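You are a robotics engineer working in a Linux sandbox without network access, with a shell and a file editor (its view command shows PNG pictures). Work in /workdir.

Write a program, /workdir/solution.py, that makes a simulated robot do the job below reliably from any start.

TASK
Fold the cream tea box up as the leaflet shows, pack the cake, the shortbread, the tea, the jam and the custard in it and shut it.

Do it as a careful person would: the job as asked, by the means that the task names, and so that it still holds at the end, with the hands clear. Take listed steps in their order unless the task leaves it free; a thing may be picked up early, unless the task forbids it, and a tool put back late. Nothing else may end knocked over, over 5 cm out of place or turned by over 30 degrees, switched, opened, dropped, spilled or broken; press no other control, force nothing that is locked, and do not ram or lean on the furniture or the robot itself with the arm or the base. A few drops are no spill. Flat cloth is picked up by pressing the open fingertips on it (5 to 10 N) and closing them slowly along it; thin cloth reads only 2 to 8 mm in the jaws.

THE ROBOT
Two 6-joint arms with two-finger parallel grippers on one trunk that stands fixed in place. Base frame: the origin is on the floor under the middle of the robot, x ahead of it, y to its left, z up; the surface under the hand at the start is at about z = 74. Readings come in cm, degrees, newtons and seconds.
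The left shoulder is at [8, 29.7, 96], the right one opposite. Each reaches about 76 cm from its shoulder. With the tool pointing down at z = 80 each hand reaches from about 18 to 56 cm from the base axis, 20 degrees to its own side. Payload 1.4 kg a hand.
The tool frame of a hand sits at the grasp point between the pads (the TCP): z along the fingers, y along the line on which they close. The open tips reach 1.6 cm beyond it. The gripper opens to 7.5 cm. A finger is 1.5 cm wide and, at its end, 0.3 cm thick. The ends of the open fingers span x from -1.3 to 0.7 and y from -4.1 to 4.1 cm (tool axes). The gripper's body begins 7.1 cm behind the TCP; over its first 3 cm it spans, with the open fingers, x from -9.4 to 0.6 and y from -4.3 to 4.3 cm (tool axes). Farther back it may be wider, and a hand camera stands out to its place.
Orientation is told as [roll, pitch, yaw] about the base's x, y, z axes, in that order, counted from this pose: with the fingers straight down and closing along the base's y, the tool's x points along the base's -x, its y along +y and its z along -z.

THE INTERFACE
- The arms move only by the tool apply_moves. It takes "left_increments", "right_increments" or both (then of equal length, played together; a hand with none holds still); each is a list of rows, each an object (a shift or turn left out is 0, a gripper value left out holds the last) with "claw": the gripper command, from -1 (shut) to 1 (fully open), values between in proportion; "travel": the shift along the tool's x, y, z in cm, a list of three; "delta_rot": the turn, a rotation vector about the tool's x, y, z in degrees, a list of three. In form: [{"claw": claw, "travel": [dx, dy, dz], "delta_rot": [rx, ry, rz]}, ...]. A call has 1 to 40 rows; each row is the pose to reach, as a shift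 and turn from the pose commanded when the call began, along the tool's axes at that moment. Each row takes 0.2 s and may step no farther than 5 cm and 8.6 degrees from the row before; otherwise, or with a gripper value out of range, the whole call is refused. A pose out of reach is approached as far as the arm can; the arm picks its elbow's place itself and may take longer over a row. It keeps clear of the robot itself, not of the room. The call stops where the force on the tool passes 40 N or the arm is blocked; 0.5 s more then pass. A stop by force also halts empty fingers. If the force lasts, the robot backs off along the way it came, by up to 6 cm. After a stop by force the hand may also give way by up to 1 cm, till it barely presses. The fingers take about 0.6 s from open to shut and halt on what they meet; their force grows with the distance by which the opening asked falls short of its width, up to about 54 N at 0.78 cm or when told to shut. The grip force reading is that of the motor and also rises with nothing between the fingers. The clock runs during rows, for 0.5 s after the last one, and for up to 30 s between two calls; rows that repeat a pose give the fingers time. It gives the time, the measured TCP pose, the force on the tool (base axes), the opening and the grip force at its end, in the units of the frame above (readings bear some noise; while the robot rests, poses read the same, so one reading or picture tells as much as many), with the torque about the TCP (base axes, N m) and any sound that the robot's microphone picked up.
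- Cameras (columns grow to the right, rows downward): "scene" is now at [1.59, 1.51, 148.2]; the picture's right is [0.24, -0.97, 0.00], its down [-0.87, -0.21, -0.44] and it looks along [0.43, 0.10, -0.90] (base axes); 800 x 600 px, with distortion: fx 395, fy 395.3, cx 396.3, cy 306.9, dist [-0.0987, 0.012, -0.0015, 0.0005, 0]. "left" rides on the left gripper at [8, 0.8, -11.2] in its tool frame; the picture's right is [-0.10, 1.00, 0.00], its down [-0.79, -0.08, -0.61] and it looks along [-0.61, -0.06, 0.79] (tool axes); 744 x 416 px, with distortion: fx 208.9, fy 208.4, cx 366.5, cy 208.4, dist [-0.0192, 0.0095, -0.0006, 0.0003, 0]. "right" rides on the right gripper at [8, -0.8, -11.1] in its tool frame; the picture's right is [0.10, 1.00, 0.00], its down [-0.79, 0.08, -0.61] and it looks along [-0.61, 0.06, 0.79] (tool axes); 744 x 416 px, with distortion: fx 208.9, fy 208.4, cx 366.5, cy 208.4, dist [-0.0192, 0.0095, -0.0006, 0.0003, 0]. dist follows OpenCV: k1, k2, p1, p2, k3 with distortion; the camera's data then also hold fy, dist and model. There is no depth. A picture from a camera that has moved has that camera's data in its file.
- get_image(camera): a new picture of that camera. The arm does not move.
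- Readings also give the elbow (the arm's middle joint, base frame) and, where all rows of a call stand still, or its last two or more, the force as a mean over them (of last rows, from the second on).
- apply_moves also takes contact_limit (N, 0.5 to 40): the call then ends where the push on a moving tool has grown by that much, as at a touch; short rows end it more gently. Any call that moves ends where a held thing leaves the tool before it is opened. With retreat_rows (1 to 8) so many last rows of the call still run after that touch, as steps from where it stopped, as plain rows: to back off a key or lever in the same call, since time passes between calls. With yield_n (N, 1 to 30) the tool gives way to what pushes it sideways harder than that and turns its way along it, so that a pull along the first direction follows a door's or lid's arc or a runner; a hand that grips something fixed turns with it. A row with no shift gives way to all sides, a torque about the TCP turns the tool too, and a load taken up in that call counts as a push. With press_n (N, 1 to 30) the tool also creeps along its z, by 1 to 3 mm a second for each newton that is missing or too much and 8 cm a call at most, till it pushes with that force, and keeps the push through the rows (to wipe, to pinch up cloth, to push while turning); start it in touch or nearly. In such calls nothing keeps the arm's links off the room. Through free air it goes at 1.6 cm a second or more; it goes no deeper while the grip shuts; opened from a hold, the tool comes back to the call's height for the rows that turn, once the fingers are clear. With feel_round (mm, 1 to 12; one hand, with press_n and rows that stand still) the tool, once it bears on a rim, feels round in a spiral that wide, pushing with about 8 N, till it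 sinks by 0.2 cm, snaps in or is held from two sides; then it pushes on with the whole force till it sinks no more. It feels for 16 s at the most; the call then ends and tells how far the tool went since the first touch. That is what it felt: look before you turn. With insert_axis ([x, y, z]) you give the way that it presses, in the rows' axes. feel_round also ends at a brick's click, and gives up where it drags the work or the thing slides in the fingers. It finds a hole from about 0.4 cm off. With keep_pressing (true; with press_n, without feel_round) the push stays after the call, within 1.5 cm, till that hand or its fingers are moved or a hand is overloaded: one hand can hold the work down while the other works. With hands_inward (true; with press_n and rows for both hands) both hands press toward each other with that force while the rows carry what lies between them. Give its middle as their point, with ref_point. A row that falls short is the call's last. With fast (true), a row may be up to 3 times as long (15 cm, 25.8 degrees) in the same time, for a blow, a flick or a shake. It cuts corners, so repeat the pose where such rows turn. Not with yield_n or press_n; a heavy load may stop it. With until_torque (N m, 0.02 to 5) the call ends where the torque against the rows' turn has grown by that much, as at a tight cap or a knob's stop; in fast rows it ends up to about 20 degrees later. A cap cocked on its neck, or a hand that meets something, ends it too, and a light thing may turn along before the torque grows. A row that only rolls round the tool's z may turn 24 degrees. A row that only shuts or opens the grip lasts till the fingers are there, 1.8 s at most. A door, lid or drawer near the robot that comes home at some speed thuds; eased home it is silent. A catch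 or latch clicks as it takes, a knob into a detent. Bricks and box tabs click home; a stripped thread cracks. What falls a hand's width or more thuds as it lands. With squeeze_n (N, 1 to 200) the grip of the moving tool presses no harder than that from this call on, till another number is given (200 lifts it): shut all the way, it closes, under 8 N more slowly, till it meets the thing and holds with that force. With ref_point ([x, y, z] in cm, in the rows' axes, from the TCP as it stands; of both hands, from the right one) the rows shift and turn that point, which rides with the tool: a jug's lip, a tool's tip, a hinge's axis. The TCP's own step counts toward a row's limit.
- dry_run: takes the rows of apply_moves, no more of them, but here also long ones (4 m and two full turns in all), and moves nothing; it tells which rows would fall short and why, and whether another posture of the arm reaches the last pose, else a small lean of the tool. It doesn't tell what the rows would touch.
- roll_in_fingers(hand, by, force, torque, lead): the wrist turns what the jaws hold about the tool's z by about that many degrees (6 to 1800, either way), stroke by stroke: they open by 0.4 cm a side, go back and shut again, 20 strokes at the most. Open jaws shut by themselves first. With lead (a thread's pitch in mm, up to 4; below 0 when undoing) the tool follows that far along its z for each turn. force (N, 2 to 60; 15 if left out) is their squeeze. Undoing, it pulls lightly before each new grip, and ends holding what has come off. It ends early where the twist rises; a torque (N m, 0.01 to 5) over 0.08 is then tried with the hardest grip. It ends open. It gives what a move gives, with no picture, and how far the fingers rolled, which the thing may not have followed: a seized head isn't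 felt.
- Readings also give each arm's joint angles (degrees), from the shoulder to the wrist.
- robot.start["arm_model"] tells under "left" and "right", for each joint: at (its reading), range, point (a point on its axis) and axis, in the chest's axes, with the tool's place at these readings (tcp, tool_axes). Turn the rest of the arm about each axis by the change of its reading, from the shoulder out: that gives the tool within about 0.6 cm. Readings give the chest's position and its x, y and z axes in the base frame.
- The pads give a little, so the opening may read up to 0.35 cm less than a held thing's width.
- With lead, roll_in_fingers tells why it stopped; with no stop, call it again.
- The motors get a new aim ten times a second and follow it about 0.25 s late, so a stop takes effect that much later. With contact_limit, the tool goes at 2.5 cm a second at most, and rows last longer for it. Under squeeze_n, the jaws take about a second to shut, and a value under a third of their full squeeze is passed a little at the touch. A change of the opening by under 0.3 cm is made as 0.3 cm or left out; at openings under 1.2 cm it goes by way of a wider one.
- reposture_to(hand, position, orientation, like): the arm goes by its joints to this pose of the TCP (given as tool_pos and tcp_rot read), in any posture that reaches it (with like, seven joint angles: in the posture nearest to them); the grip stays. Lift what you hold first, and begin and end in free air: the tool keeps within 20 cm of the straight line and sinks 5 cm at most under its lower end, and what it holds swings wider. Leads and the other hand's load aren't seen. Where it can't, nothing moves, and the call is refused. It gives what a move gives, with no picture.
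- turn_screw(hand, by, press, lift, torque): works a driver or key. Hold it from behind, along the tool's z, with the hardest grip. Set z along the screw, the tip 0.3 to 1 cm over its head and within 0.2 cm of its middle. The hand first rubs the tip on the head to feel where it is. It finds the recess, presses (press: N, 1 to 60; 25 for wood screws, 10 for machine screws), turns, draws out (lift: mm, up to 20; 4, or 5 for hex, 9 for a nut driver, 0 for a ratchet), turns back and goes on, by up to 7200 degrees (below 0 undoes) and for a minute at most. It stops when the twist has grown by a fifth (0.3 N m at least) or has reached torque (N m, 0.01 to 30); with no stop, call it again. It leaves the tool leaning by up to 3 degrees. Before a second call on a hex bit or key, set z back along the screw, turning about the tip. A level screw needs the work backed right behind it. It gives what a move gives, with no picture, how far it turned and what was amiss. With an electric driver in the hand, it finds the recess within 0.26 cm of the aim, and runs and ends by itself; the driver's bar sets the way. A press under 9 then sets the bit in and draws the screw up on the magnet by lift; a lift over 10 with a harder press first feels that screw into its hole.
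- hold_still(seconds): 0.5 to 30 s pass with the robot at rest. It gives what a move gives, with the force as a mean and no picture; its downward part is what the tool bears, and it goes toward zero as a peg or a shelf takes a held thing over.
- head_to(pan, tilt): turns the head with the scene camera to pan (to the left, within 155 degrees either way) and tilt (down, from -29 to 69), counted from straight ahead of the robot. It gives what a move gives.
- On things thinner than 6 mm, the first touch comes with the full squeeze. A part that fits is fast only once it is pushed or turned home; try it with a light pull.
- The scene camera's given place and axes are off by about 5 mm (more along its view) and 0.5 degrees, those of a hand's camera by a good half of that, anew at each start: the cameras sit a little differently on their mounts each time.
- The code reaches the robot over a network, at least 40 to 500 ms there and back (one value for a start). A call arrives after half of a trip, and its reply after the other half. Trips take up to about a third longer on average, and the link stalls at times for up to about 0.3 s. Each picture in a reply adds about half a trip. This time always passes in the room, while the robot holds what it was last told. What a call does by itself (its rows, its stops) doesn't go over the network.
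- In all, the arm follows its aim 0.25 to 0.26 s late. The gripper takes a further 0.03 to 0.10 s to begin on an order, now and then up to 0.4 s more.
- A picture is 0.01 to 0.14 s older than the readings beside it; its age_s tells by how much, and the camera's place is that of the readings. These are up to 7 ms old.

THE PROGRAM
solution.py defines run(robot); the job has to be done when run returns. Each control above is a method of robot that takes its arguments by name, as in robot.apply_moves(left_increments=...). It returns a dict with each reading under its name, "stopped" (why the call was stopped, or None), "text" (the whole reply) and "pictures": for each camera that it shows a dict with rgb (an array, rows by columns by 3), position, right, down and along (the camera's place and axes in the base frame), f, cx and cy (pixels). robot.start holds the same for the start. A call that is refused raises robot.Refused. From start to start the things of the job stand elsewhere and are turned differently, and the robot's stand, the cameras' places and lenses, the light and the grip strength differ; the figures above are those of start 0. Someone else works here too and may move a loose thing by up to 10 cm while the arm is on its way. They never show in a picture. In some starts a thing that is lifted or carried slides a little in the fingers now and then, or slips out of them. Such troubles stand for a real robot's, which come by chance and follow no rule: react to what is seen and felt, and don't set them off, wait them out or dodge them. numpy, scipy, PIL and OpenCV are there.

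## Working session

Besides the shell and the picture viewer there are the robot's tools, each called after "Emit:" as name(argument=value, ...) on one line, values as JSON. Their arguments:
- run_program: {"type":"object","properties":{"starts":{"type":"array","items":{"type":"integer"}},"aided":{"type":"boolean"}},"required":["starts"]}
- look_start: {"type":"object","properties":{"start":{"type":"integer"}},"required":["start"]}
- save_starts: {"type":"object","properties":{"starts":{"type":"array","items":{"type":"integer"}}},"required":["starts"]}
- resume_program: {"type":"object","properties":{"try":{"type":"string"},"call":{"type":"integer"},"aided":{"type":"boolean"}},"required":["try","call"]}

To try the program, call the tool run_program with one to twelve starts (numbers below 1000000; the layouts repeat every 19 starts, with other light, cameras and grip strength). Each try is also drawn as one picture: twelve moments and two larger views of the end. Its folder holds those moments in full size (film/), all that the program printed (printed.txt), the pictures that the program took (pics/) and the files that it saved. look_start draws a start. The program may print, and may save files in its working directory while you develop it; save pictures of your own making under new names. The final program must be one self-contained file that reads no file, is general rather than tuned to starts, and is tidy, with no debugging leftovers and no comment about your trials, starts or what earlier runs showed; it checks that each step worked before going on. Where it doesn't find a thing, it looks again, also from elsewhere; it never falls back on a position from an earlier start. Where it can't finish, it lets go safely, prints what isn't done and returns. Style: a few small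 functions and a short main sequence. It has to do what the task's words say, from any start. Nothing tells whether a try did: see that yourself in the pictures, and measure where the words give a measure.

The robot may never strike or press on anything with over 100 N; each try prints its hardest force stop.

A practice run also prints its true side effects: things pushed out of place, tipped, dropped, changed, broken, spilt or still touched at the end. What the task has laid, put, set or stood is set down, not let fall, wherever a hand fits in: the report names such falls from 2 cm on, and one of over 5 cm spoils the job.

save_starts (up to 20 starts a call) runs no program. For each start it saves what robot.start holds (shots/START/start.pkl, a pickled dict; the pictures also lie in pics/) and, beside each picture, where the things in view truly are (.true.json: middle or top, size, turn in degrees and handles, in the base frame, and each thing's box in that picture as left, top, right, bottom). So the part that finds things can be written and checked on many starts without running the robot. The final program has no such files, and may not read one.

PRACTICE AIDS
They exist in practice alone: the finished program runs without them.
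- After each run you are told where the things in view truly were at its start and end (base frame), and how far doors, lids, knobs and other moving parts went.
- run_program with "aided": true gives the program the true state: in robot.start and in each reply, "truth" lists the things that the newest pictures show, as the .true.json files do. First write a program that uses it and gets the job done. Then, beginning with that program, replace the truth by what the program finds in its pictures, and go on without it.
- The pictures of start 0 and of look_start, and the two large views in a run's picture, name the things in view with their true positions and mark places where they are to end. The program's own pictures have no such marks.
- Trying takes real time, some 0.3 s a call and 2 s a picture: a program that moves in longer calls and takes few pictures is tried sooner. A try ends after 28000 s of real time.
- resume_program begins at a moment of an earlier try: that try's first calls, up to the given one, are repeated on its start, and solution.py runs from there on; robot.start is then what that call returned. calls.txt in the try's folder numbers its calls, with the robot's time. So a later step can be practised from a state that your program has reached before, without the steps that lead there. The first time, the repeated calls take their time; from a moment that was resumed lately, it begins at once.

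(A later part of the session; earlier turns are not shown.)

```bash
cd /workdir && cat src/a_geo.py src/c_move.py
```

```text
"""Folds the cream tea box, packs it and shuts it.

Lengths are in cm. The box's own frame has its origin on the table under the middle of the
floor panel, with X toward the box's left side, Y toward its front wall and Z up.
"""
import itertools
import re
from typing import NamedTuple

import cv2
import numpy as np
from scipy.spatial.transform import Rotation

TABLE = 74.0
CARD = 0.3
X_AXIS, Y_AXIS, Z_AXIS = np.eye(3)
DOWN = -Z_AXIS
OPEN = 7.5
TIP = np.array([0, 0, 1.6])


class GiveUp(Exception):
    """The job can't be finished."""


class Stopped(Exception):
    """A move was stopped or could not be followed."""


# ---------------------------------------------------------------- geometry

def unit(v):
    v = np.asarray(v, float)
    return v / np.linalg.norm(v, axis=-1, keepdims=True)


def turn(rotvec):
    """The rotation matrix of a rotation vector in radians."""
    angle = np.sqrt(rotvec[0] ** 2 + rotvec[1] ** 2 + rotvec[2] ** 2)
    if angle < 1e-9:
        return np.eye(3)
    x, y, z = np.asarray(rotvec) / angle
    k = np.array([[0, -z, y], [z, 0, -x], [-y, x, 0]])
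    return np.eye(3) + np.sin(angle) * k + (1 - np.cos(angle)) * k @ k


def spin(axis, degrees):
    return turn(np.asarray(axis, float) * np.radians(degrees))


def rotvec_of(matrix):
    return Rotation.from_matrix(matrix).as_rotvec()


def frame(z, x):
    """Tool axes with the fingers along z and the camera's side as near to x as can be."""
    z = unit(z)
    x = unit(x - z * np.dot(x, z))
    return np.c_[x, np.cross(z, x), z]


def tool_axes(roll_pitch_yaw):
    return Rotation.from_euler('xyz', roll_pitch_yaw, degrees=True).as_matrix() @ np.diag([-1., 1, -1])


class Chain:
    """One arm's kinematics."""
    JOINTS = [0, 1, 3, 4, 5, 6]

    def __init__(self, start, side):
        model, chest = start['arm_model'][side], np.round(start['chest position'], 1)
        self.home = np.radians(model['at'])[self.JOINTS]
        self.low, self.high = np.radians(model['range'])[self.JOINTS].T
        self.points = np.array(model['point'])[self.JOINTS] + chest
        self.axes = unit(np.array(model['axis'])[self.JOINTS])
        self.tcp = np.array(model['tcp']) + chest
        self.tool = Rotation.from_matrix(np.array(model['tool_axes']).T).as_matrix()

    def forward(self, q):
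        """The TCP, the tool's axes, and a point on and the axis of each joint."""
        rot, shift, points, axes = np.eye(3), np.zeros(3), [], []
        for point, axis, angle in zip(self.points, self.axes, q - self.home):
            points.append(rot @ point + shift)
            axes.append(rot @ axis)
            rot = rot @ turn(axis * angle)
            shift = points[-1] - rot @ point
        return rot @ self.tcp + shift, rot @ self.tool, np.array(points), np.array(axes)

    def guess(self, pos, rot):
        """Joint angles from which to seek a pose."""
        out = pos - rot @ [4.4, 0, 18] - self.points[0]
        q = np.r_[np.arctan2(out[1], out[0]) * self.axes[0, 2], np.radians([30, 70, 80, 90, 0])]
        _, tool, _, axes = self.forward(q)
        q[5] = np.arctan2(np.cross(tool[:, 0], rot[:, 0]) @ axes[5], tool[:, 0] @ rot[:, 0])
        return q

    def inverse(self, pos, rot, q, error):
        """The joint angles near q for a pose of the TCP, and by how much they miss it."""
        for _ in range(40):
            tcp, tool, points, axes = self.forward(q)
            miss = np.r_[pos - tcp, 20 * rotvec_of(rot @ tool.T)]
            if np.abs(miss).max() < 0.005:
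                break
            jac = np.c_[np.cross(axes, tcp - points), 20 * axes].T
            step = np.linalg.solve(jac.T @ jac + 0.05 * np.eye(6), jac.T @ miss)
            q = np.clip(q + step * min(1, 0.4 / np.abs(step).max()), self.low + error, self.high + error)
        return q, np.abs(miss).max()


def block(xs, ys, zs):
    return np.array([(x, y, z) for x in xs for y in ys for z in zs], float)


def hand_shape(opening):
    """The corners of the hand's convex parts, in tool axes."""
    parts = []
    for sign in (1, -1):
        blade = np.vstack([block((-0.6, 0.6), (0, 0.3), [1.6]), block((-3.4, 0.6), (0, 1.4), [-1.6]),
                           block((-5.6, 0.6), (0, 2.6), [-3.8]), block((-5.6, 0.6), (0, 3.0), [-5.5])])
        root = np.vstack([block((-9.4, 0.6), (0, 3.6), (-7.1, -5.4)), block([-5.6], (0, 2.6), [-3.8])])
        parts += [(part + [0, opening / 2, 0]) * [1, sign, 1] for part in (blade, root)]
    return parts + [block((-9.4, 0.6), (-4.3, 4.3), (-10.1, -7.1)), block((-7.6, -1.4), (-3, 3), (-20, -10.1)),
                    block((-1.4, 10), (-2.2, 2.2), (-14.2, -10.6))]


# ---------------------------------------------------------------- the blank

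def both_halves(half):
    return half + [(-x, y) for x, y in half[::-1]]


def blank_panels():
    """For each panel: its parent, a point on its crease, the way out from there, its outline."""
    panels = {
        'floor': (None, (0, 0), (0, 0), both_halves([(9.65, -8.15), (9.65, 8.15)])),
        'front': ('floor', (0, 8.15), (0, 1), both_halves([(9.65, 8.15), (9.7, 13.46)])),
        'top': ('front', (0, 13.46), (0, 1), both_halves([(9.4, 13.46), (9.4, 14.13)])),
        'inner': ('top', (0, 14.13), (0, 1), both_halves(
            [(9.35, 14.13), (9.1, 19.1), (6.9, 19.1), (6.8, 19.4), (3.6, 19.4), (3.5, 19.1)])),
        'back': ('floor', (0, -8.15), (0, -1), both_halves([(9.6, -8.15), (9.6, -13.46)])),
        'lid': ('back', (0, -13.46), (0, -1), both_halves([(9.2, -13.46), (9.2, -28.76)])),
        'flap': ('lid', (0, -28.76), (0, -1), both_halves([(8.75, -28.76), (7.55, -33.25)]))}
    side = [(9.65, -7.82), (14.97, -7.82), (14.97, 7.82), (9.65, 7.82)]
    ear = [(9.95, 7.82), (14.8, 7.82), (14.8, 11.9), (13.75, 13.65), (9.95, 13.65)]
    wing = [(9.2, -14.1), (10.2, -14.4), (11.2, -15.2), (12.4, -16.7), (13.7, -19.1), (13.7, -26.4), (9.2, -28.1)]
    for s, name in ((1, 'left'), (-1, 'right')):
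        panels[name + ' side'] = ('floor', (s * 9.65, 0), (s, 0), np.array(side) * [s, 1])
        panels[name + ' front ear'] = (name + ' side', (0, 7.82), (0, 1), np.array(ear) * [s, 1])
        panels[name + ' back ear'] = (name + ' side', (0, -7.82), (0, -1), np.array(ear) * [s, -1])
        panels[name + ' wing'] = ('lid', (s * 9.2, 0), (s, 0), np.array(wing) * [s, 1])
    return panels


class Blank:
    """The card as hinged panels, with the edges and lines that a camera can see on it."""
    PANELS = blank_panels()
    NAMES = list(PANELS)
    SCALE, CORNER = 20, np.array([-18, -36])

    def __init__(self):
        self.labels = np.full((58 * self.SCALE, 36 * self.SCALE), -1, np.int16)
        self.moved_by = np.eye(len(self.NAMES), dtype=bool)
        edges = []
        lines = [(0, (s * 3.7, 7.45), (s * 7.0, 7.45)) for s in (1, -1)]
        for i, (parent, point, out, outline) in enumerate(self.PANELS.values()):
            outline = np.array(outline, float)
            cv2.fillPoly(self.labels, [np.int32((outline - self.CORNER) * self.SCALE)], i)
            edges += [(i, a, b) for a, b in zip(outline, np.roll(outline, -1, 0))]
            if parent:
                self.moved_by[i] |= self.moved_by[self.NAMES.index(parent)]
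                if self.NAMES[i] not in ('top', 'inner'):
                    lines.append((i, *outline[np.abs((outline - point) @ out) < 0.01]))
        samples = [(i, is_line, *point, *unit(np.subtract(b, a)))
                   for is_line, group in enumerate((edges, lines)) for i, a, b in group
                   for point in self.along(np.array(a), np.array(b))]
        samples = np.array(samples)
        self.panel, self.is_line = samples[:, 0].astype(int), samples[:, 1] > 0
        self.point, self.tangent = (np.c_[samples[:, k:k + 2], np.zeros(len(samples))] for k in (2, 4))

    @staticmethod
    def along(a, b):
        count = int(np.linalg.norm(b - a) / 0.7)
        return [a + (b - a) * (k + 0.5) / count for k in range(count)]

    def place(self, pose, angles):
        """Each panel's rotation and shift from the flat drawing, and its crease's point and axis."""
        rots, shifts = [turn(Z_AXIS * pose[2])], [np.array([pose[0], pose[1], TABLE + CARD / 2])]
        pivots, axes = [shifts[0]], [Z_AXIS]
        for (parent, point, out, _), angle in zip(list(self.PANELS.values())[1:], angles):
            k, point, axis = self.NAMES.index(parent), np.array([*point, 0]), np.array([out[1], -out[0], 0])
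            pivots.append(rots[k] @ point + shifts[k])
            axes.append(rots[k] @ axis)
            rots.append(rots[k] @ turn(axis * angle))
            shifts.append(pivots[-1] - rots[-1] @ point)
        return np.array(rots), np.array(shifts), np.array(pivots), np.array(axes)

    def label_at(self, flat):
        cells = np.clip((flat - self.CORNER) * self.SCALE, 0, np.array(self.labels.shape[::-1]) - 1).astype(int)
        return self.labels[cells[..., 1], cells[..., 0]]

    def cast(self, rots, shifts, eye, rays):
        """The first panel on each ray (-1 for none), and how far away it is."""
        starts = np.einsum('pji,pj->pi', rots, eye - shifts)[:, None]
        rays = rays @ rots
        far = -starts[..., 2] / np.where(np.abs(rays[..., 2]) < 1e-6, 1e-6, rays[..., 2])
        labels = self.label_at(starts[..., :2] + rays[..., :2] * far[..., None])
        far[(labels != np.arange(len(rots))[:, None]) | (far < 0)] = np.inf
        return np.where(np.isfinite(far.min(0)), far.argmin(0), -1), far.min(0)


BLANK = Blank()


# ---------------------------------------------------------------- motion

class Way(NamedTuple):
    """A waypoint: the tool's point `on` is to be at `point`, and to push with `force` there."""
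    point: np.ndarray
    axes: np.ndarray
    opening: float = 0
    on: np.ndarray = TIP
    force: np.ndarray = np.zeros(3)

    def tcp(self):
        return self.point - self.axes @ self.on

    def shifted(self, shift):
        return self._replace(point=self.point + shift)

    def pressing(self, newtons):
        return self._replace(force=-newtons * Z_AXIS)


class Hand:
    """Turns waypoints into rows, allowing for the joints' errors, friction and softness."""
    STIFFNESS = np.array([8000, 8000, 8000, 1800, 1600, 1600])
    FRICTION = np.radians([0.28, 1.05, 0.75, 0.7, 0.65, 0.62])

    def __init__(self, belief, side):
        self.belief, self.side, self.chain = belief, side, belief.chains[side]
        self.opening, self.sag, self.trim = OPEN, np.zeros(6), np.zeros(6)
        self.restart()

    def restart(self):
        """Plans on from the measured pose."""
        self.lose_track()
        self.aim = self.command = self.belief.joints[self.side]
        self.drag, self.torque = np.zeros(6), np.zeros(6)

    def lose_track(self):
        """The robot counts the next rows from about the measured pose."""
        self.sent, self.lost = (self.reading('tool_pos'), tool_axes(self.reading('tcp_rot')), self.opening), True

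    def bridge(self, row):
        """Rows from the pose last sent to another row."""
        (pos, rot, _), (end, axes, opening) = self.sent, row
        swing = rotvec_of(rot.T @ axes)
        count = int(max(np.linalg.norm(end - pos) / 2, np.linalg.norm(swing) / 0.1)) + 1
        return [(pos + k * (end - pos), rot @ turn(swing * k), opening) for k in np.arange(1, count + 1) / count]

    def reading(self, name):
        return np.array(self.belief.readings[f'{self.side}_{name}'])

    def where(self, on=TIP):
        tcp, tool = self.belief.arm(self.side)[:2]
        return tcp + tool @ on

    def outward(self, point):
        return unit((point - self.chain.points[0]) * [1, 1, 0])

    def aimed(self):
        """The waypoint at which the hand is meant to be now."""
        tcp, tool = self.chain.forward(self.aim + self.belief.joint_error(self.side))[:2]
        return Way(tcp + tool @ TIP, tool, self.opening)

    def solve(self, way, near=None):
        """The joint readings for a waypoint, or None where it is out of reach."""
        error = self.belief.joint_error(self.side)
        seed = self.chain.guess(way.tcp(), way.axes) if near is None else near + error
        q, miss = self.chain.inverse(way.tcp(), way.axes, seed, error)
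        return q - error if miss < 0.3 else None

    def leaned(self, way):
        """A waypoint with the fingers leaning away from the shoulder by as much as the arm's reach demands."""
        out = self.outward(way.point)
        for lean in np.arange(0, 56, 2):
            leaning = way._replace(axes=spin(np.cross(DOWN, out), lean) @ way.axes)
            if self.solve(leaning.shifted(1.5 * out)) is not None:
                return leaning
        raise Stopped(f'the {self.side} hand cannot reach {way.point.round()}')

    def step(self, q, torque, opening, pace):
        """Rows that take the arm to the joint readings q, loaded with a torque."""
        self.drag = np.clip(self.drag + (q - self.aim) / 0.003, -1, 1)
        command = q + self.sag + self.trim + self.drag * self.FRICTION + torque / self.STIFFNESS
        command = np.clip(command, self.chain.low, self.chain.high)
        for count in itertools.count(1):
            shares = np.linspace(0, 1, count + 1)
            poses = [self.chain.forward(self.command + k * (command - self.command))[:2] for k in shares]
            if all(np.linalg.norm(b[0] - a[0]) < pace and np.trace(a[1].T @ b[1]) > 1 + 2 * np.cos(0.14)
                   for a, b in zip(poses, poses[1:])):
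                break
        rows = [(*pose, self.opening + k * (opening - self.opening)) for pose, k in zip(poses[1:], shares[1:])]
        self.aim, self.command, self.torque, self.opening = q, command, torque, opening
        return rows

    def rows(self, ways, pace=2.5):
        """Rows along straight lines through waypoints, each of about `pace` cm at the most."""
        rows = []
        for way in map(self.leaned, ways):
            now, torque = self.aimed(), self.torque
            start, swing = now.tcp() + now.axes @ way.on, rotvec_of(now.axes.T @ way.axes)
            count = int(max(np.linalg.norm(way.point - start) / pace, np.linalg.norm(swing) / 0.1,
                            abs(way.opening - now.opening) / 1.5)) + 1
            for k in np.arange(1, count + 1) / count:
                between = way._replace(point=start + k * (way.point - start), axes=now.axes @ turn(swing * k))
                q = self.solve(between, self.aim)
                if q is None:
                    raise Stopped(f'the {self.side} hand cannot reach {way.point.round()}')
                joints, axes = self.chain.forward(q + self.belief.joint_error(self.side))[2:]
                load = (np.cross(between.point - joints, way.force) * axes).sum(1)
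                rows += self.step(q, torque + k * (load - torque), now.opening + k * (way.opening - now.opening), 4.5)
        return rows

    def raised(self, way, height):
        """A waypoint lifted to a height over the table, and drawn in as far as the reach demands."""
        high = way.pressing(0).shifted(Z_AXIS * max(0, TABLE + height - way.point[2]))
        for pull in range(20):
            if self.solve(high.shifted((1.5 - pull) * self.outward(way.point))) is not None:
                return high.shifted(-pull * self.outward(way.point))
        raise Stopped(f'the {self.side} hand cannot reach {way.point.round()}')

    def travel(self, way, height):
        """Rows that rise to a height, swing across and come down to a waypoint."""
        self.trim, way = np.zeros(6), self.leaned(way)
        rows = self.rows([self.raised(self.aimed(), height)], 3.5)
        return rows + self.step(self.solve(self.raised(way, height)), np.zeros(6), way.opening, 4.5) + self.rows([way])

    def correct(self):
        """Lets the next rows take out what the hand is off its aim."""
        joints = self.belief.joints[self.side]
        error = self.aim - joints
        self.trim = np.clip(self.trim + error * np.where(error * self.drag > 0, 0.9, 0.4), -0.03, 0.03)
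        self.aim = joints

    def increments(self, rows):
        pos, rot, _ = self.sent
        return [{'claw': float(np.clip(2 * opening / OPEN - 1, -1, 1)), 'travel': (rot.T @ (p - pos)).tolist(),
                 'delta_rot': np.degrees(rotvec_of(rot.T @ r)).tolist()} for p, r, opening in rows]


class Rig:
    """The robot with both hands and all that is known of the scene."""

    def __init__(self, robot):
        self.robot, self.belief = robot, Belief(robot.start)
        self.left, self.right = self.hands = Hand(self.belief, 'left'), Hand(self.belief, 'right')
        self.clicks, self.treats = 0, {}

    def note(self, reply):
        self.belief.note(reply)
        self.clicks += sum(heard.count('click') for heard in re.findall('heard: .*', reply['text']))
        return reply

    def play(self, plans, **options):
        """Plays each hand's rows together, and goes on where the robot stops because something left a pinch."""
        while any(plans.values()):
            length = min(40, max(map(len, plans.values())))
            part = {hand: (rows + (rows or [hand.sent])[-1:] * length)[:length] for hand, rows in plans.items()}
            reply = self.note(self.robot.apply_moves(
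                **{hand.side + '_increments': hand.increments(rows) for hand, rows in part.items()}, **options))
            slip = re.search(r'row (\d+).*left the tool', reply['text'])
            if 'out of reach' in reply['text'] or reply['stopped'] and not slip:
                for hand in self.hands:
                    hand.restart()
                raise Stopped(reply['stopped'] or 'out of reach')
            done = int(slip[1]) if slip else length
            for hand, rows in part.items():
                hand.sent, plans[hand] = rows[done - 1], plans[hand][done:]
            for hand in self.hands if slip else ():
                row = hand.sent
                hand.lose_track()
                plans[hand] = hand.bridge(row) + plans.get(hand, [])

    def move(self, hand, ways, pace=2.5, rest=0, **options):
        rows = hand.rows(ways, pace)
        self.play({hand: rows + rows[-1:] * rest}, **options)

    def resync(self, hand):
        """Gives a hand in free air a pose outright, so that its rows count from a pose that is known."""
        position, orientation = hand.reading('tool_pos') + 0.5 * Z_AXIS, hand.reading('tcp_rot')
        self.note(self.robot.reposture_to(hand=hand.side, position=position.tolist(), orientation=orientation.tolist()))
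        hand.restart()
        hand.sent, hand.lost = (position, tool_axes(orientation), hand.opening), False
        hand.command = hand.chain.inverse(*hand.sent[:2], hand.command, 0)[0]

    def rise(self, hand, height):
        self.move(hand, [hand.aimed(), hand.raised(hand.aimed(), height)])

    def go(self, hand, way, height=9):
        """Travels through free air, and learns there how far the joints sag."""
        if hand.lost:
            self.rise(hand, height)
            self.resync(hand)
        self.play({hand: hand.travel(way, height)})
        hand.sag += 0.25 * np.clip(hand.aim - self.belief.joints[hand.side], -0.02, 0.02)

    def settle(self, hand, way, within=0.25):
        """Brings the hand to a waypoint nearby, correcting until it is there."""
        for _ in range(4):
            if np.linalg.norm(way.point - hand.where(way.on)) < within:
                break
            hand.correct()
            self.move(hand, [way], 1)

    def reach(self, hand, way, height=9):
        self.go(hand, way, height)
        self.settle(hand, way)

    def trace(self, hand, ways, each=2, pace=1.5, **options):
        """Follows waypoints closely, correcting after every few."""
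        for first in range(0, len(ways), each):
            hand.correct()
            self.move(hand, ways[first:first + each], pace, **options)

    def wait(self, seconds):
        for left in np.arange(seconds, 0.4, -30):
            self.note(self.robot.hold_still(seconds=float(min(left, 30))))

    def picture(self, name):
        return self.belief.view(name, self.note(self.robot.get_image(camera=name))['pictures'][name])

    def spot(self, x, y, z=0):
        """A point given in the box's frame."""
        origin, axes = self.belief.box()
        return origin + axes @ [x, y, z]
```

```bash
cd /workdir && cat src/b_see.py
```

```text
# ---------------------------------------------------------------- cameras

class Camera:
    """A picture with its camera's lens and place."""

    def __init__(self, picture):
        self.rgb = picture['rgb']
        self.smooth = cv2.GaussianBlur(self.rgb.astype(np.float32), (0, 0), 0.6) + 4
        self.lens = np.array([[picture['f'], 0, picture['cx']], [0, picture['fy'], picture['cy']], [0, 0, 1]])
        self.dist = np.array(picture['dist'], float)
        self.eye = np.array(picture['position'], float)
        self.rot = Rotation.from_matrix(np.c_[picture['right'], picture['down'], picture['along']]).as_matrix()

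    def project(self, points):
        """Pixels of points; those far outside the view get -1000."""
        local = (points - self.eye) @ self.rot
        x, y = (local[..., k] / np.maximum(local[..., 2], 0.01) for k in (0, 1))
        (k1, k2, p1, p2, _), r2 = self.dist, x * x + y * y
        gain = 1 + k1 * r2 + k2 * r2 * r2
        uv = np.stack([x * gain + 2 * p1 * x * y + p2 * (r2 + 2 * x * x),
                       y * gain + 2 * p2 * x * y + p1 * (r2 + 2 * y * y)], -1)
        uv = uv * np.diag(self.lens)[:2] + self.lens[:2, 2]
        return np.where((r2 < 1.5 * (self.lens[0, 2] ** 2 + self.lens[1, 2] ** 2) / self.lens[0, 0] ** 2)[..., None],
                        uv, -1000)

    def rays(self, uv):
        flat = cv2.undistortPoints(np.asarray(uv, float).reshape(-1, 1, 2), self.lens, self.dist)[:, 0]
        return unit(np.c_[flat, np.ones(len(flat))]) @ self.rot.T

    def sample(self, image, uv, outside=0):
        uv = uv.astype(np.float32)
        return cv2.remap(image, uv[..., 0], uv[..., 1], cv2.INTER_LINEAR, borderValue=(outside,) * 3)

    def outline(self, corners):
        """The convex hull in the picture of the part of a convex body that is in view."""
        middle = corners.mean(0)
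        points = np.vstack([corners + (other - corners) * k for other in (middle, corners[::-1]) for k in (0, .25, .5)])
        uv = self.project(points)
        uv = uv[uv[:, 0] > -999]
        return cv2.convexHull(np.int32(uv)) if len(uv) > 2 else None


def window_mean(values, low, high):
    """Along axis 1, for each index, the mean of the values from low to high after it."""
    sums = np.cumsum(values, 1)
    index = np.arange(values.shape[1])
    last = values.shape[1] - 1
    return (sums[:, np.clip(index + high, 0, last)] - sums[:, np.clip(index + low - 1, 0, last)]) / (high - low + 1)


class Edges:
    """The box's edges as one camera should see them, and where they are found in its picture."""
    OUTLINE, FOLD, LINE = range(3)
    WORTH = np.array([1, 0.25, 0.4])

    def __init__(self, camera, placed, panels):
        self.camera = camera
        rots, shifts = placed[:2]
        rot = rots[BLANK.panel]
        points = np.einsum('nij,nj->ni', rot, BLANK.point) + shifts[BLANK.panel]
        tangent, normal = np.einsum('nij,nj->ni', rot, BLANK.tangent), rot[:, :, 2]
        sight, distance = unit(points - camera.eye), np.linalg.norm(points - camera.eye, axis=1)
        across = unit(np.cross(sight, tangent))
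        aside = across * (3 * distance / camera.lens[0, 0] + 0.1)[:, None]
        (left, left_far), (right, right_far), (_, far) = (
            BLANK.cast(rots, shifts, camera.eye, unit(points + k * aside - camera.eye)) for k in (-1, 1, 0))
        flip = (right == BLANK.panel) & (left != BLANK.panel) | (left < 0)
        across[flip] *= -1
        inside, outside = np.where(flip, right, left), np.where(flip, left, right)
        bend = np.abs((rots[inside, :, 2] * rots[outside, :, 2]).sum(1))
        facing = -(sight * normal).sum(1)
        self.kind = np.where(BLANK.is_line, self.LINE, np.where(outside < 0, self.OUTLINE, self.FOLD))
        good = np.choose(self.kind, [inside >= 0, bend < 0.85, (outside >= 0) & (bend > 0.97) & (facing > 0.3)])
        good &= (far > distance - 0.5) & (np.minimum(left_far, right_far) > distance - 2.5)
        face = np.choose(self.kind, [np.sign((across * normal).sum(1)), np.sign(facing), np.sign(facing)])
        points = points + normal * face[:, None] * CARD / 2
        uv = camera.project(points)
        along = camera.project(points + 0.01 * tangent) - uv
        good &= (camera.sample(camera.free, uv[None])[0] > 0.99) & (np.linalg.norm(along, axis=1) > 0.01)
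        good &= panels[BLANK.panel]
        self.kind, self.panel, self.points, self.uv = self.kind[good], BLANK.panel[good], points[good], uv[good]
        self.along = along[good] * 100
        self.normal = unit(self.along[:, ::-1] * [1, -1])
        slopes = np.stack([((camera.project(self.points + 0.01 * axis) - self.uv) * self.normal).sum(1) * 100
                           for axis in np.eye(3)], 1)
        sign = np.sign((slopes * across[good]).sum(1))[:, None]
        self.normal, self.slopes = self.normal * sign, slopes * sign
        self.scale = np.linalg.norm(np.cross(self.slopes, normal[good]), axis=1)

    def scores(self, reach):
        """Offsets across each edge in pixels, and how well the picture shows that edge there."""
        offsets = np.arange(-reach - 7, reach + 7.1, 0.5)
        uv = self.uv[:, None] + offsets[None, :, None] * self.normal[:, None]
        colour = sum(self.camera.sample(self.camera.smooth, uv + k * self.along[:, None], 1)
                     for k in (-0.2, 0, 0.2)) / 3
        free = self.camera.sample(self.camera.free, uv)
        light, tint = colour[..., 2], np.log(colour[..., 0] / colour[..., 2])
        before, after = window_mean(light, -4, -1), window_mean(light, 1, 4)
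        step = (before - after) / np.maximum(window_mean(light, -8, 8), 5)
        wood = window_mean(tint, 2, 6) - window_mean(tint, -6, -2)
        outline = step * np.clip(wood / 0.2, 0.15, 1) / 0.25
        valleys = []
        for half in (2, 4):
            core = np.maximum(window_mean(light, -half // 2, half // 2), 5)
            sides = np.stack([window_mean(light, -3 * half, -2 * half), window_mean(light, 2 * half, 3 * half)])
            valleys.append((0.7 * sides.min(0) + 0.3 * sides.max(0)) / core - 1)
        line = np.where(self.scale[:, None] > 9, valleys[1], valleys[0]) / 0.03
        score = np.choose(self.kind[:, None], [outline, np.abs(step) / 0.08, line])
        score[window_mean(free, -6, 6) < 0.99] = 0
        return offsets[14:-14], score[:, 14:-14]

    def search(self, reach):
        """For each edge its offset in pixels, found within its own reach, and the trust in that."""
        offsets, score = self.scores(int(reach.max()) + 1)
        peak = (score >= np.roll(score, 1, 1)) & (score >= np.roll(score, -1, 1))
        peak &= np.abs(offsets) <= reach[:, None]
        merit = peak * np.minimum(score, 3 + 0.05 * score) * np.exp(-(offsets / reach[:, None]) ** 2)
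        rows, best = np.arange(len(score)), np.clip(merit.argmax(1), 1, len(offsets) - 2)
        low, mid, high = (score[rows, best + k] for k in (-1, 0, 1))
        found = offsets[best] + 0.25 * np.clip((high - low) / np.maximum(2 * mid - low - high, 1e-6), -1, 1)
        trust = np.clip(mid - 0.6, 0, 1) * peak[rows, best] * self.WORTH[self.kind]
        return found, trust * ((self.kind == self.OUTLINE) | (reach < 12))


# ---------------------------------------------------------------- what is known of the scene

class Belief:
    """A Kalman filter over the box's place, its creases, the cameras' mounts and the joints' errors."""
    POSE, ANGLES, HEAD = slice(0, 3), slice(3, 17), slice(17, 23)
    MOUNT = {'left': slice(23, 29), 'right': slice(29, 35)}
    OFFSET = {'left': slice(35, 41), 'right': slice(41, 47)}
    PLAY = {'left': slice(47, 53), 'right': slice(53, 59)}
    PLAY_SPREAD = np.radians([0.15, 0.15, 0.2, 0.4, 0.4, 0.4])

    def __init__(self, start):
        self.chains = {side: Chain(start, side) for side in ('left', 'right')}
        self.x = np.zeros(59)
        spread = np.r_[20, 20, 1, [0.003] * 14, 0.5, 0.5, 0.8, [0.009] * 3, [0.3, 0.3, 0.5, .005, .005, .005] * 2,
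                       np.radians([1.2, 1.2, 1.5, 2.5, 2.5, 2] * 2), self.PLAY_SPREAD, self.PLAY_SPREAD]
        self.cov = np.diag(spread ** 2)
        self.readings, self.joints = start, {}
        self.note(start)

    def note(self, reply):
        """Takes in new readings. What was known of a joint's play fades as that joint turns."""
        self.readings = reply
        for side in self.chains:
            q = np.radians(reply[side + '_joint angles'])[Chain.JOINTS]
            keep = np.exp(-np.linalg.norm(q - self.joints.get(side, q)) / 0.6)
            part, self.joints[side] = self.PLAY[side], q
            self.x[part] *= keep
            self.cov[part] *= keep
            self.cov[:, part] *= keep
            self.cov[part, part] += np.diag(self.PLAY_SPREAD ** 2 * (1 - keep ** 2))

    def loosen(self, index, spread):
        index = np.arange(len(self.x))[index]
        self.cov[index, index] += np.square(spread)

    def relocate(self, pose):
        self.x[self.POSE], self.cov[self.POSE], self.cov[:, self.POSE] = pose, 0, 0
        self.loosen(self.POSE, [1.2, 1.2, 0.04])

    def joint_error(self, side):
        return self.x[self.OFFSET[side]] + self.x[self.PLAY[side]]

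    def arm(self, side):
        return self.chains[side].forward(self.joints[side] + self.joint_error(side))

    def placed(self):
        return BLANK.place(self.x[self.POSE], self.x[self.ANGLES])

    def box(self):
        """The box frame's origin and axes."""
        return np.array([self.x[0], self.x[1], TABLE]), turn(Z_AXIS * self.x[2])

    def angle(self, name):
        return np.degrees(self.x[2 + BLANK.NAMES.index(name)])

    def expect(self, name, degrees, spread):
        k = 2 + BLANK.NAMES.index(name)
        self.x[k], self.cov[k], self.cov[:, k] = np.radians(degrees), 0, 0
        self.cov[k, k] = np.radians(spread) ** 2

    def view(self, name, picture):
        """The camera of a picture, put where it is believed to be, with a mask of what the arms leave free."""
        camera = Camera(picture)
        camera.name, camera.told = name, (camera.eye, camera.rot)
        if name != 'scene':
            tcp, tool = np.array(self.readings[name + '_tool_pos']), tool_axes(self.readings[name + '_tcp_rot'])
            camera.told = tool.T @ (camera.eye - tcp), tool.T @ camera.rot
        self.seat(camera)
        covered = np.zeros(camera.rgb.shape[:2], np.uint8)
        for side in self.chains:
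            tcp, tool, joints, _ = self.arm(side)
            parts = [part @ tool.T + tcp for part in hand_shape(self.readings[side + '_opening'])]
            if side == name:
                parts.pop()
            else:
                ball = 4.6 * unit(block(*[(-1, 1)] * 3))
                ball = np.vstack([ball, 4.6 * np.eye(3), -4.6 * np.eye(3)]) * 1.2
                parts += [np.vstack([joints[a] + ball, joints[b] + ball]) for a, b in ((1, 2), (2, 3), (3, 4), (4, 5))]
            for hull in map(camera.outline, parts):
                if hull is not None:
                    cv2.fillConvexPoly(covered, hull, 1)
        camera.free = 1 - cv2.dilate(covered, np.ones((5, 5), np.uint8)).astype(np.float32)
        return camera

    def seat(self, camera):
        eye, rot = camera.told
        mount = self.x[self.HEAD if camera.name == 'scene' else self.MOUNT[camera.name]]
        camera.eye, camera.rot = eye + rot @ mount[:3], rot @ turn(mount[3:])
        if camera.name != 'scene':
            tcp, tool = self.arm(camera.name)[:2]
            camera.eye, camera.rot = tcp + tool @ camera.eye, tool @ camera.rot

    def camera_jacobian(self, camera, points, slopes):
        """How fixed points' places in the picture (along the slopes) change with the state."""
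        jac = np.zeros((len(points), len(self.x)))
        mount = self.HEAD if camera.name == 'scene' else self.MOUNT[camera.name]
        jac[:, mount] = -np.c_[slopes @ camera.rot, np.cross(points - camera.eye, slopes) @ camera.rot]
        if camera.name != 'scene':
            _, _, joints, axes = self.arm(camera.name)
            about = -(np.cross(points[:, None] - joints, slopes[:, None]) * axes).sum(2)
            jac[:, self.OFFSET[camera.name]] = jac[:, self.PLAY[camera.name]] = about
        return jac

    def edge_jacobian(self, edges, placed):
        jac = self.camera_jacobian(edges.camera, edges.points, edges.slopes)
        about = (np.cross(edges.points[:, None] - placed[2], edges.slopes[:, None]) * placed[3]).sum(2)
        jac[:, :2], jac[:, 2:17] = edges.slopes[:, :2], about * BLANK.moved_by[edges.panel]
        return jac

    def fit(self, cameras, panels=np.ones(len(BLANK.NAMES), bool)):
        """Fits the state to pictures of some panels. Returns the share of their outline that was found."""
        prior, information, cov = self.x.copy(), np.linalg.inv(self.cov), self.cov
        for shrink in (1, 0.8, 0.5, 0.3, 0.15, 0.07, 0):
            placed, rows = self.placed(), []
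            for camera in cameras:
                self.seat(camera)
                edges = Edges(camera, placed, panels)
                if len(edges.kind):
                    jac = self.edge_jacobian(edges, placed)
                    reach = 3 + shrink * np.minimum(2.5 * np.sqrt(((jac @ self.cov) * jac).sum(1)), 40)
                    rows.append((jac, reach, *edges.search(reach), edges.kind))
            if not rows:
                return 0
            jac, reach, found, trust, kind = (np.concatenate(part) for part in zip(*rows))
            step = np.zeros(len(prior))
            for width in (2, 1, 0.5, 0.3, 0.2, 0.2):
                weight = trust / (1 + ((found - jac @ step) / (width * reach + 0.3)) ** 2) ** 2 / 1.2 ** 2
                cov = np.linalg.inv(information + jac.T @ (jac * weight[:, None]))
                step = cov @ (jac.T @ (weight * found) - information @ (self.x - prior))
            self.x += step
        self.cov = (cov + cov.T) / 2
        for camera in cameras:
            self.seat(camera)
        hit = (trust > 0.3) & (np.abs(found - jac @ step) < 1.5)
        return hit[kind == Edges.OUTLINE].mean() if (kind == Edges.OUTLINE).any() else 0

    def agreement(self, cameras, panels):
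        """How far pictures bear out the edges of some panels: above 0 they speak for them, below 0 against."""
        total, placed = 0, self.placed()
        for camera in cameras:
            edges = Edges(camera, placed, panels)
            if len(edges.kind):
                found, trust = edges.search(np.full(len(edges.kind), 3.0))
                total += (trust * np.exp(-(found / 3) ** 2) - 0.3 * Edges.WORTH[edges.kind]).sum()
        return total

    def scan(self, cameras, names, guesses):
        """Fits the state to pictures, given only that some creases' angles are near one of many guesses."""
        creases = [BLANK.NAMES.index(name) for name in names]
        moved, cov = BLANK.moved_by[:, creases].any(1), self.cov.copy()
        self.fit(cameras, ~moved)
        self.cov, merits = cov, []
        for guess in guesses:
            self.x[np.add(creases, 2)] = np.radians(guess)
            merits.append(self.agreement(cameras, moved))
        for name, degrees in zip(names, np.atleast_1d(guesses[np.argmax(merits)])):
            self.expect(name, degrees, 3)
        return self.fit(cameras), max(merits)

    def measure(self, jac, miss, noise):
        """Takes in a measurement that is off its forecast by `miss`, unless that is past belief."""
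        trust = np.linalg.inv(jac @ self.cov @ jac.T + noise ** 2 * np.eye(len(miss)))
        if miss @ trust @ miss < 12:
            gain = self.cov @ jac.T @ trust
            self.x += gain @ miss
            self.cov = self.cov - gain @ jac @ self.cov

    def fit_fingertips(self, camera):
        """Fits a hand camera's mount to where it sees its own open fingertips against the card."""
        tcp, tool = self.arm(camera.name)[:2]
        for sign in (1, -1):
            self.seat(camera)
            point = tcp + tool @ (FINGERTIP_MARK * [1, sign, 1])
            uv = camera.project(point)
            seen = fingertip_pixel(camera, uv)
            if seen is None:
                continue
            slopes = np.stack([camera.project(point + 0.01 * axis) - uv for axis in np.eye(3)], 1) * 100
            jac = self.camera_jacobian(camera, np.array([point, point]), slopes)
            jac[:, self.OFFSET[camera.name]] = jac[:, self.PLAY[camera.name]] = 0
            self.measure(jac, seen - uv, 0.8)

    def fit_touch(self, side, height):
        """Takes in that the shut fingertips are at a height."""
        tcp, tool, joints, axes = self.arm(side)
        tip, jac = tcp + tool @ TIP, np.zeros((1, len(self.x)))
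        jac[0, self.OFFSET[side]] = jac[0, self.PLAY[side]] = np.cross(axes, tip - joints)[:, 2]
        self.measure(jac, np.array([height - tip[2]]), 0.12)


FINGERTIP_MARK = np.array([0.45, 3.93, 1.35])


def fingertip_pixel(camera, near):
    """The middle of the last 20 square pixels of a dark fingertip, if it stands against an even, light ground."""
    u, v = np.round(near).astype(int)
    patch = camera.smooth[v - 18:v + 19, u - 20:u + 21, 1]
    dark, ground = np.percentile(patch, 3), np.median(patch[:20])
    if np.percentile(patch[:6], 5) < max(2 * dark, 0.8 * ground):
        return None
    cover = np.clip(((ground - patch) / (ground - dark) - 0.3) / 0.4, 0, 1)
    blobs = cv2.connectedComponents((cover > 0).astype(np.uint8))[1]
    cover *= blobs == blobs[-1, patch[-1].argmin()]
    area = cover.sum(1)
    cover *= np.clip((20 - np.cumsum(area) + area) / np.maximum(area, 1e-6), 0, 1)[:, None]
    rows, columns = np.mgrid[v - 18:v + 19, u - 20:u + 21]
    return np.array([(cover * columns).sum(), (cover * rows).sum()]) / cover.sum()


def table_grid(cell, height):
    """Points over the table: rows run along the base's x from 0, columns along its y from -70."""
    x, y = np.mgrid[0:90:cell, -70:70:cell]
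    return np.stack([x, y, np.full(x.shape, TABLE + height)], -1)


def table_map(camera, image, cell, height=CARD):
    """A picture redrawn from above."""
    return camera.sample(image, camera.project(table_grid(cell, height)))


def find_blank(camera):
    """The flat blank's place and turn, and how well it matches (up to 1)."""
    cell = 0.5
    colour, free = table_map(camera, camera.smooth, cell) + 1, table_map(camera, camera.free, cell)
    tint, light = np.log(colour[..., 0] / colour[..., 2]), np.log(colour[..., 2])
    brown = np.percentile(tint[free > 0.5], 88)
    dark = np.median(light[(tint > brown - 0.15) & (free > 0.5)])
    wood, card = tint > brown - 0.3, (tint < brown - 0.4) & (light > dark + 0.6)
    evidence = np.pad((card * 1.0 - wood) * free, 72).astype(np.float32)
    offsets, best = np.stack(np.mgrid[-72:73, -72:73], -1) * cell, (0, None)
    for degrees in range(-180, 180, 3):
        shape = (BLANK.label_at(offsets @ spin(Z_AXIS, degrees)[:2, :2]) >= 0).astype(np.uint8)
        rim, core = (op(shape, np.ones((7, 7), np.uint8)) for op in (cv2.dilate, cv2.erode))
        pattern = (2.0 * shape - rim - 0.8 * core).astype(np.float32)
        match = cv2.matchTemplate(evidence, pattern, cv2.TM_CCORR) / np.abs(pattern).sum()
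        row, column = np.unravel_index(match.argmax(), match.shape)
        if match.max() > best[0]:
            best = match.max(), np.array([row * cell, column * cell - 70, np.radians(degrees)])
    return best[::-1]


# ---------------------------------------------------------------- the treats

class Treat(NamedTuple):
    """A treat's size, its place in the box, and the bounds of its colour as `against_wood` tells it."""
    name: str
    size: tuple
    berth: tuple
    low: tuple
    high: tuple

    def is_round(self):
        return self.size[0] == self.size[1]

    def rim(self):
        """Points round the footprint and their outward normals, as complex numbers."""
        if self.is_round():
            normals = np.exp(2j * np.pi * np.arange(28) / 28)
            return normals * self.size[0] / 2, normals
        normals, shares = np.repeat([1, 1j, -1, -1j], 7), np.tile(np.linspace(-0.8, 0.8, 7), 4)
        square = normals * (1 + 1j * shares) / 2
        return square.real * self.size[0] + 1j * square.imag * self.size[1], normals


TREATS = [Treat('cake', (7.0, 4.0, 2.4), (3.6, -3.3), (0.05, -0.22, -2), (2, 2, 0.6)),
          Treat('shortbread', (6.6, 3.6, 2.0), (-4.3, -3.3), (-0.45, 0.2, -0.7), (0.03, 4, 3)),
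          Treat('tea', (4.2, 5.0, 1.8), (-6.2, 2.7), (-4, -0.6, -1.5), (-0.58, 2, 3)),
          Treat('jam', (3.8, 3.8, 2.0), (-1.05, 2.7), (-0.06, -4, -3), (3, -0.33, 1)),
          Treat('custard', (4.6, 4.6, 2.4), (4.3, 2.7), (-0.55, -0.8, -0.35), (-0.1, -0.15, 3))]


def against_wood(camera):
    """Each pixel's log(red / green), log(green / blue) and log(green), less those of the table's wood."""
    red, green, blue = np.moveaxis(np.log(camera.smooth), -1, 0)
    colour, tint = np.stack([red - green, green - blue, green], -1), red - blue
    brown = np.percentile(tint[camera.free > 0.5], 88)
    return colour - np.median(colour[(np.abs(tint - brown) < 0.15) & (camera.free > 0.5)], 0)


def likeness(camera, low, high):
    """For each pixel, from 0 to 1, whether its colour lies within bounds."""
    colour = against_wood(camera)
    return np.clip(np.minimum(colour - low, high - colour).min(-1) / 0.06 + 0.5, 0, 1).astype(np.float32)


def outline_match(camera, image, treat, poses, width):
    """For each pose, how much more of a treat's colour lies just inside its outline than just outside."""
    points, normals = (part * np.exp(1j * poses[:, 2:]) for part in treat.rim())
    points = points + poses[:, :1] + 1j * poses[:, 1:2]
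    height = TABLE + treat.size[2] * (((points - complex(*camera.eye[:2])) / normals).real > 0)
    inside, outside = (camera.project(np.stack([p.real, p.imag, height], -1))
                       for p in (points - width * normals, points + width * normals))
    seen = camera.sample(camera.free, inside) * camera.sample(camera.free, outside)
    return ((camera.sample(image, inside) - camera.sample(image, outside)) * seen).mean(1)


def fit_treat(camera, image, treat, place):
    """How well a treat matches near a place (up to 1), and its place and turn there."""
    pose, steps = np.r_[place, np.pi / 2], np.linspace(-1, 1, 11)
    for reach, swing in ((2.4, 1.5), (0.6, 0.25), (0.2, 0.08)):
        poses = pose + block(steps * reach, steps * reach, [0] if treat.is_round() else steps * swing)
        pose = poses[sum(outline_match(camera, image, treat, poses, width) for width in (0.15, 0.5, 0.8)).argmax()]
    return outline_match(camera, image, treat, pose[None], 0.7)[0], pose


def find_treat(camera, treat):
    """A treat's place and turn, or None if the picture doesn't show it clearly."""
    cell, image = 0.5, likeness(camera, treat.low, treat.high)
    plan, places = table_map(camera, image * camera.free, cell, treat.size[2]), table_grid(cell, 0)[..., :2]
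    plan = cv2.morphologyEx(plan, cv2.MORPH_CLOSE, np.ones((3, 3)))
    inner, middle, outer = (cv2.blur(plan, (k, k)) * k * k for k in (7, 17, 23))
    blobs, fits = inner / 49 - (outer - middle) / 120 - (places[..., 0] < 14), []
    for _ in range(3):
        place = places[np.unravel_index(blobs.argmax(), blobs.shape)]
        fits.append(fit_treat(camera, image, treat, place))
        blobs[np.linalg.norm(places - place, axis=-1) < 4] = -9
    match, pose = max(fits, key=lambda fit: fit[0])
    return pose if match > 0.62 else None
```

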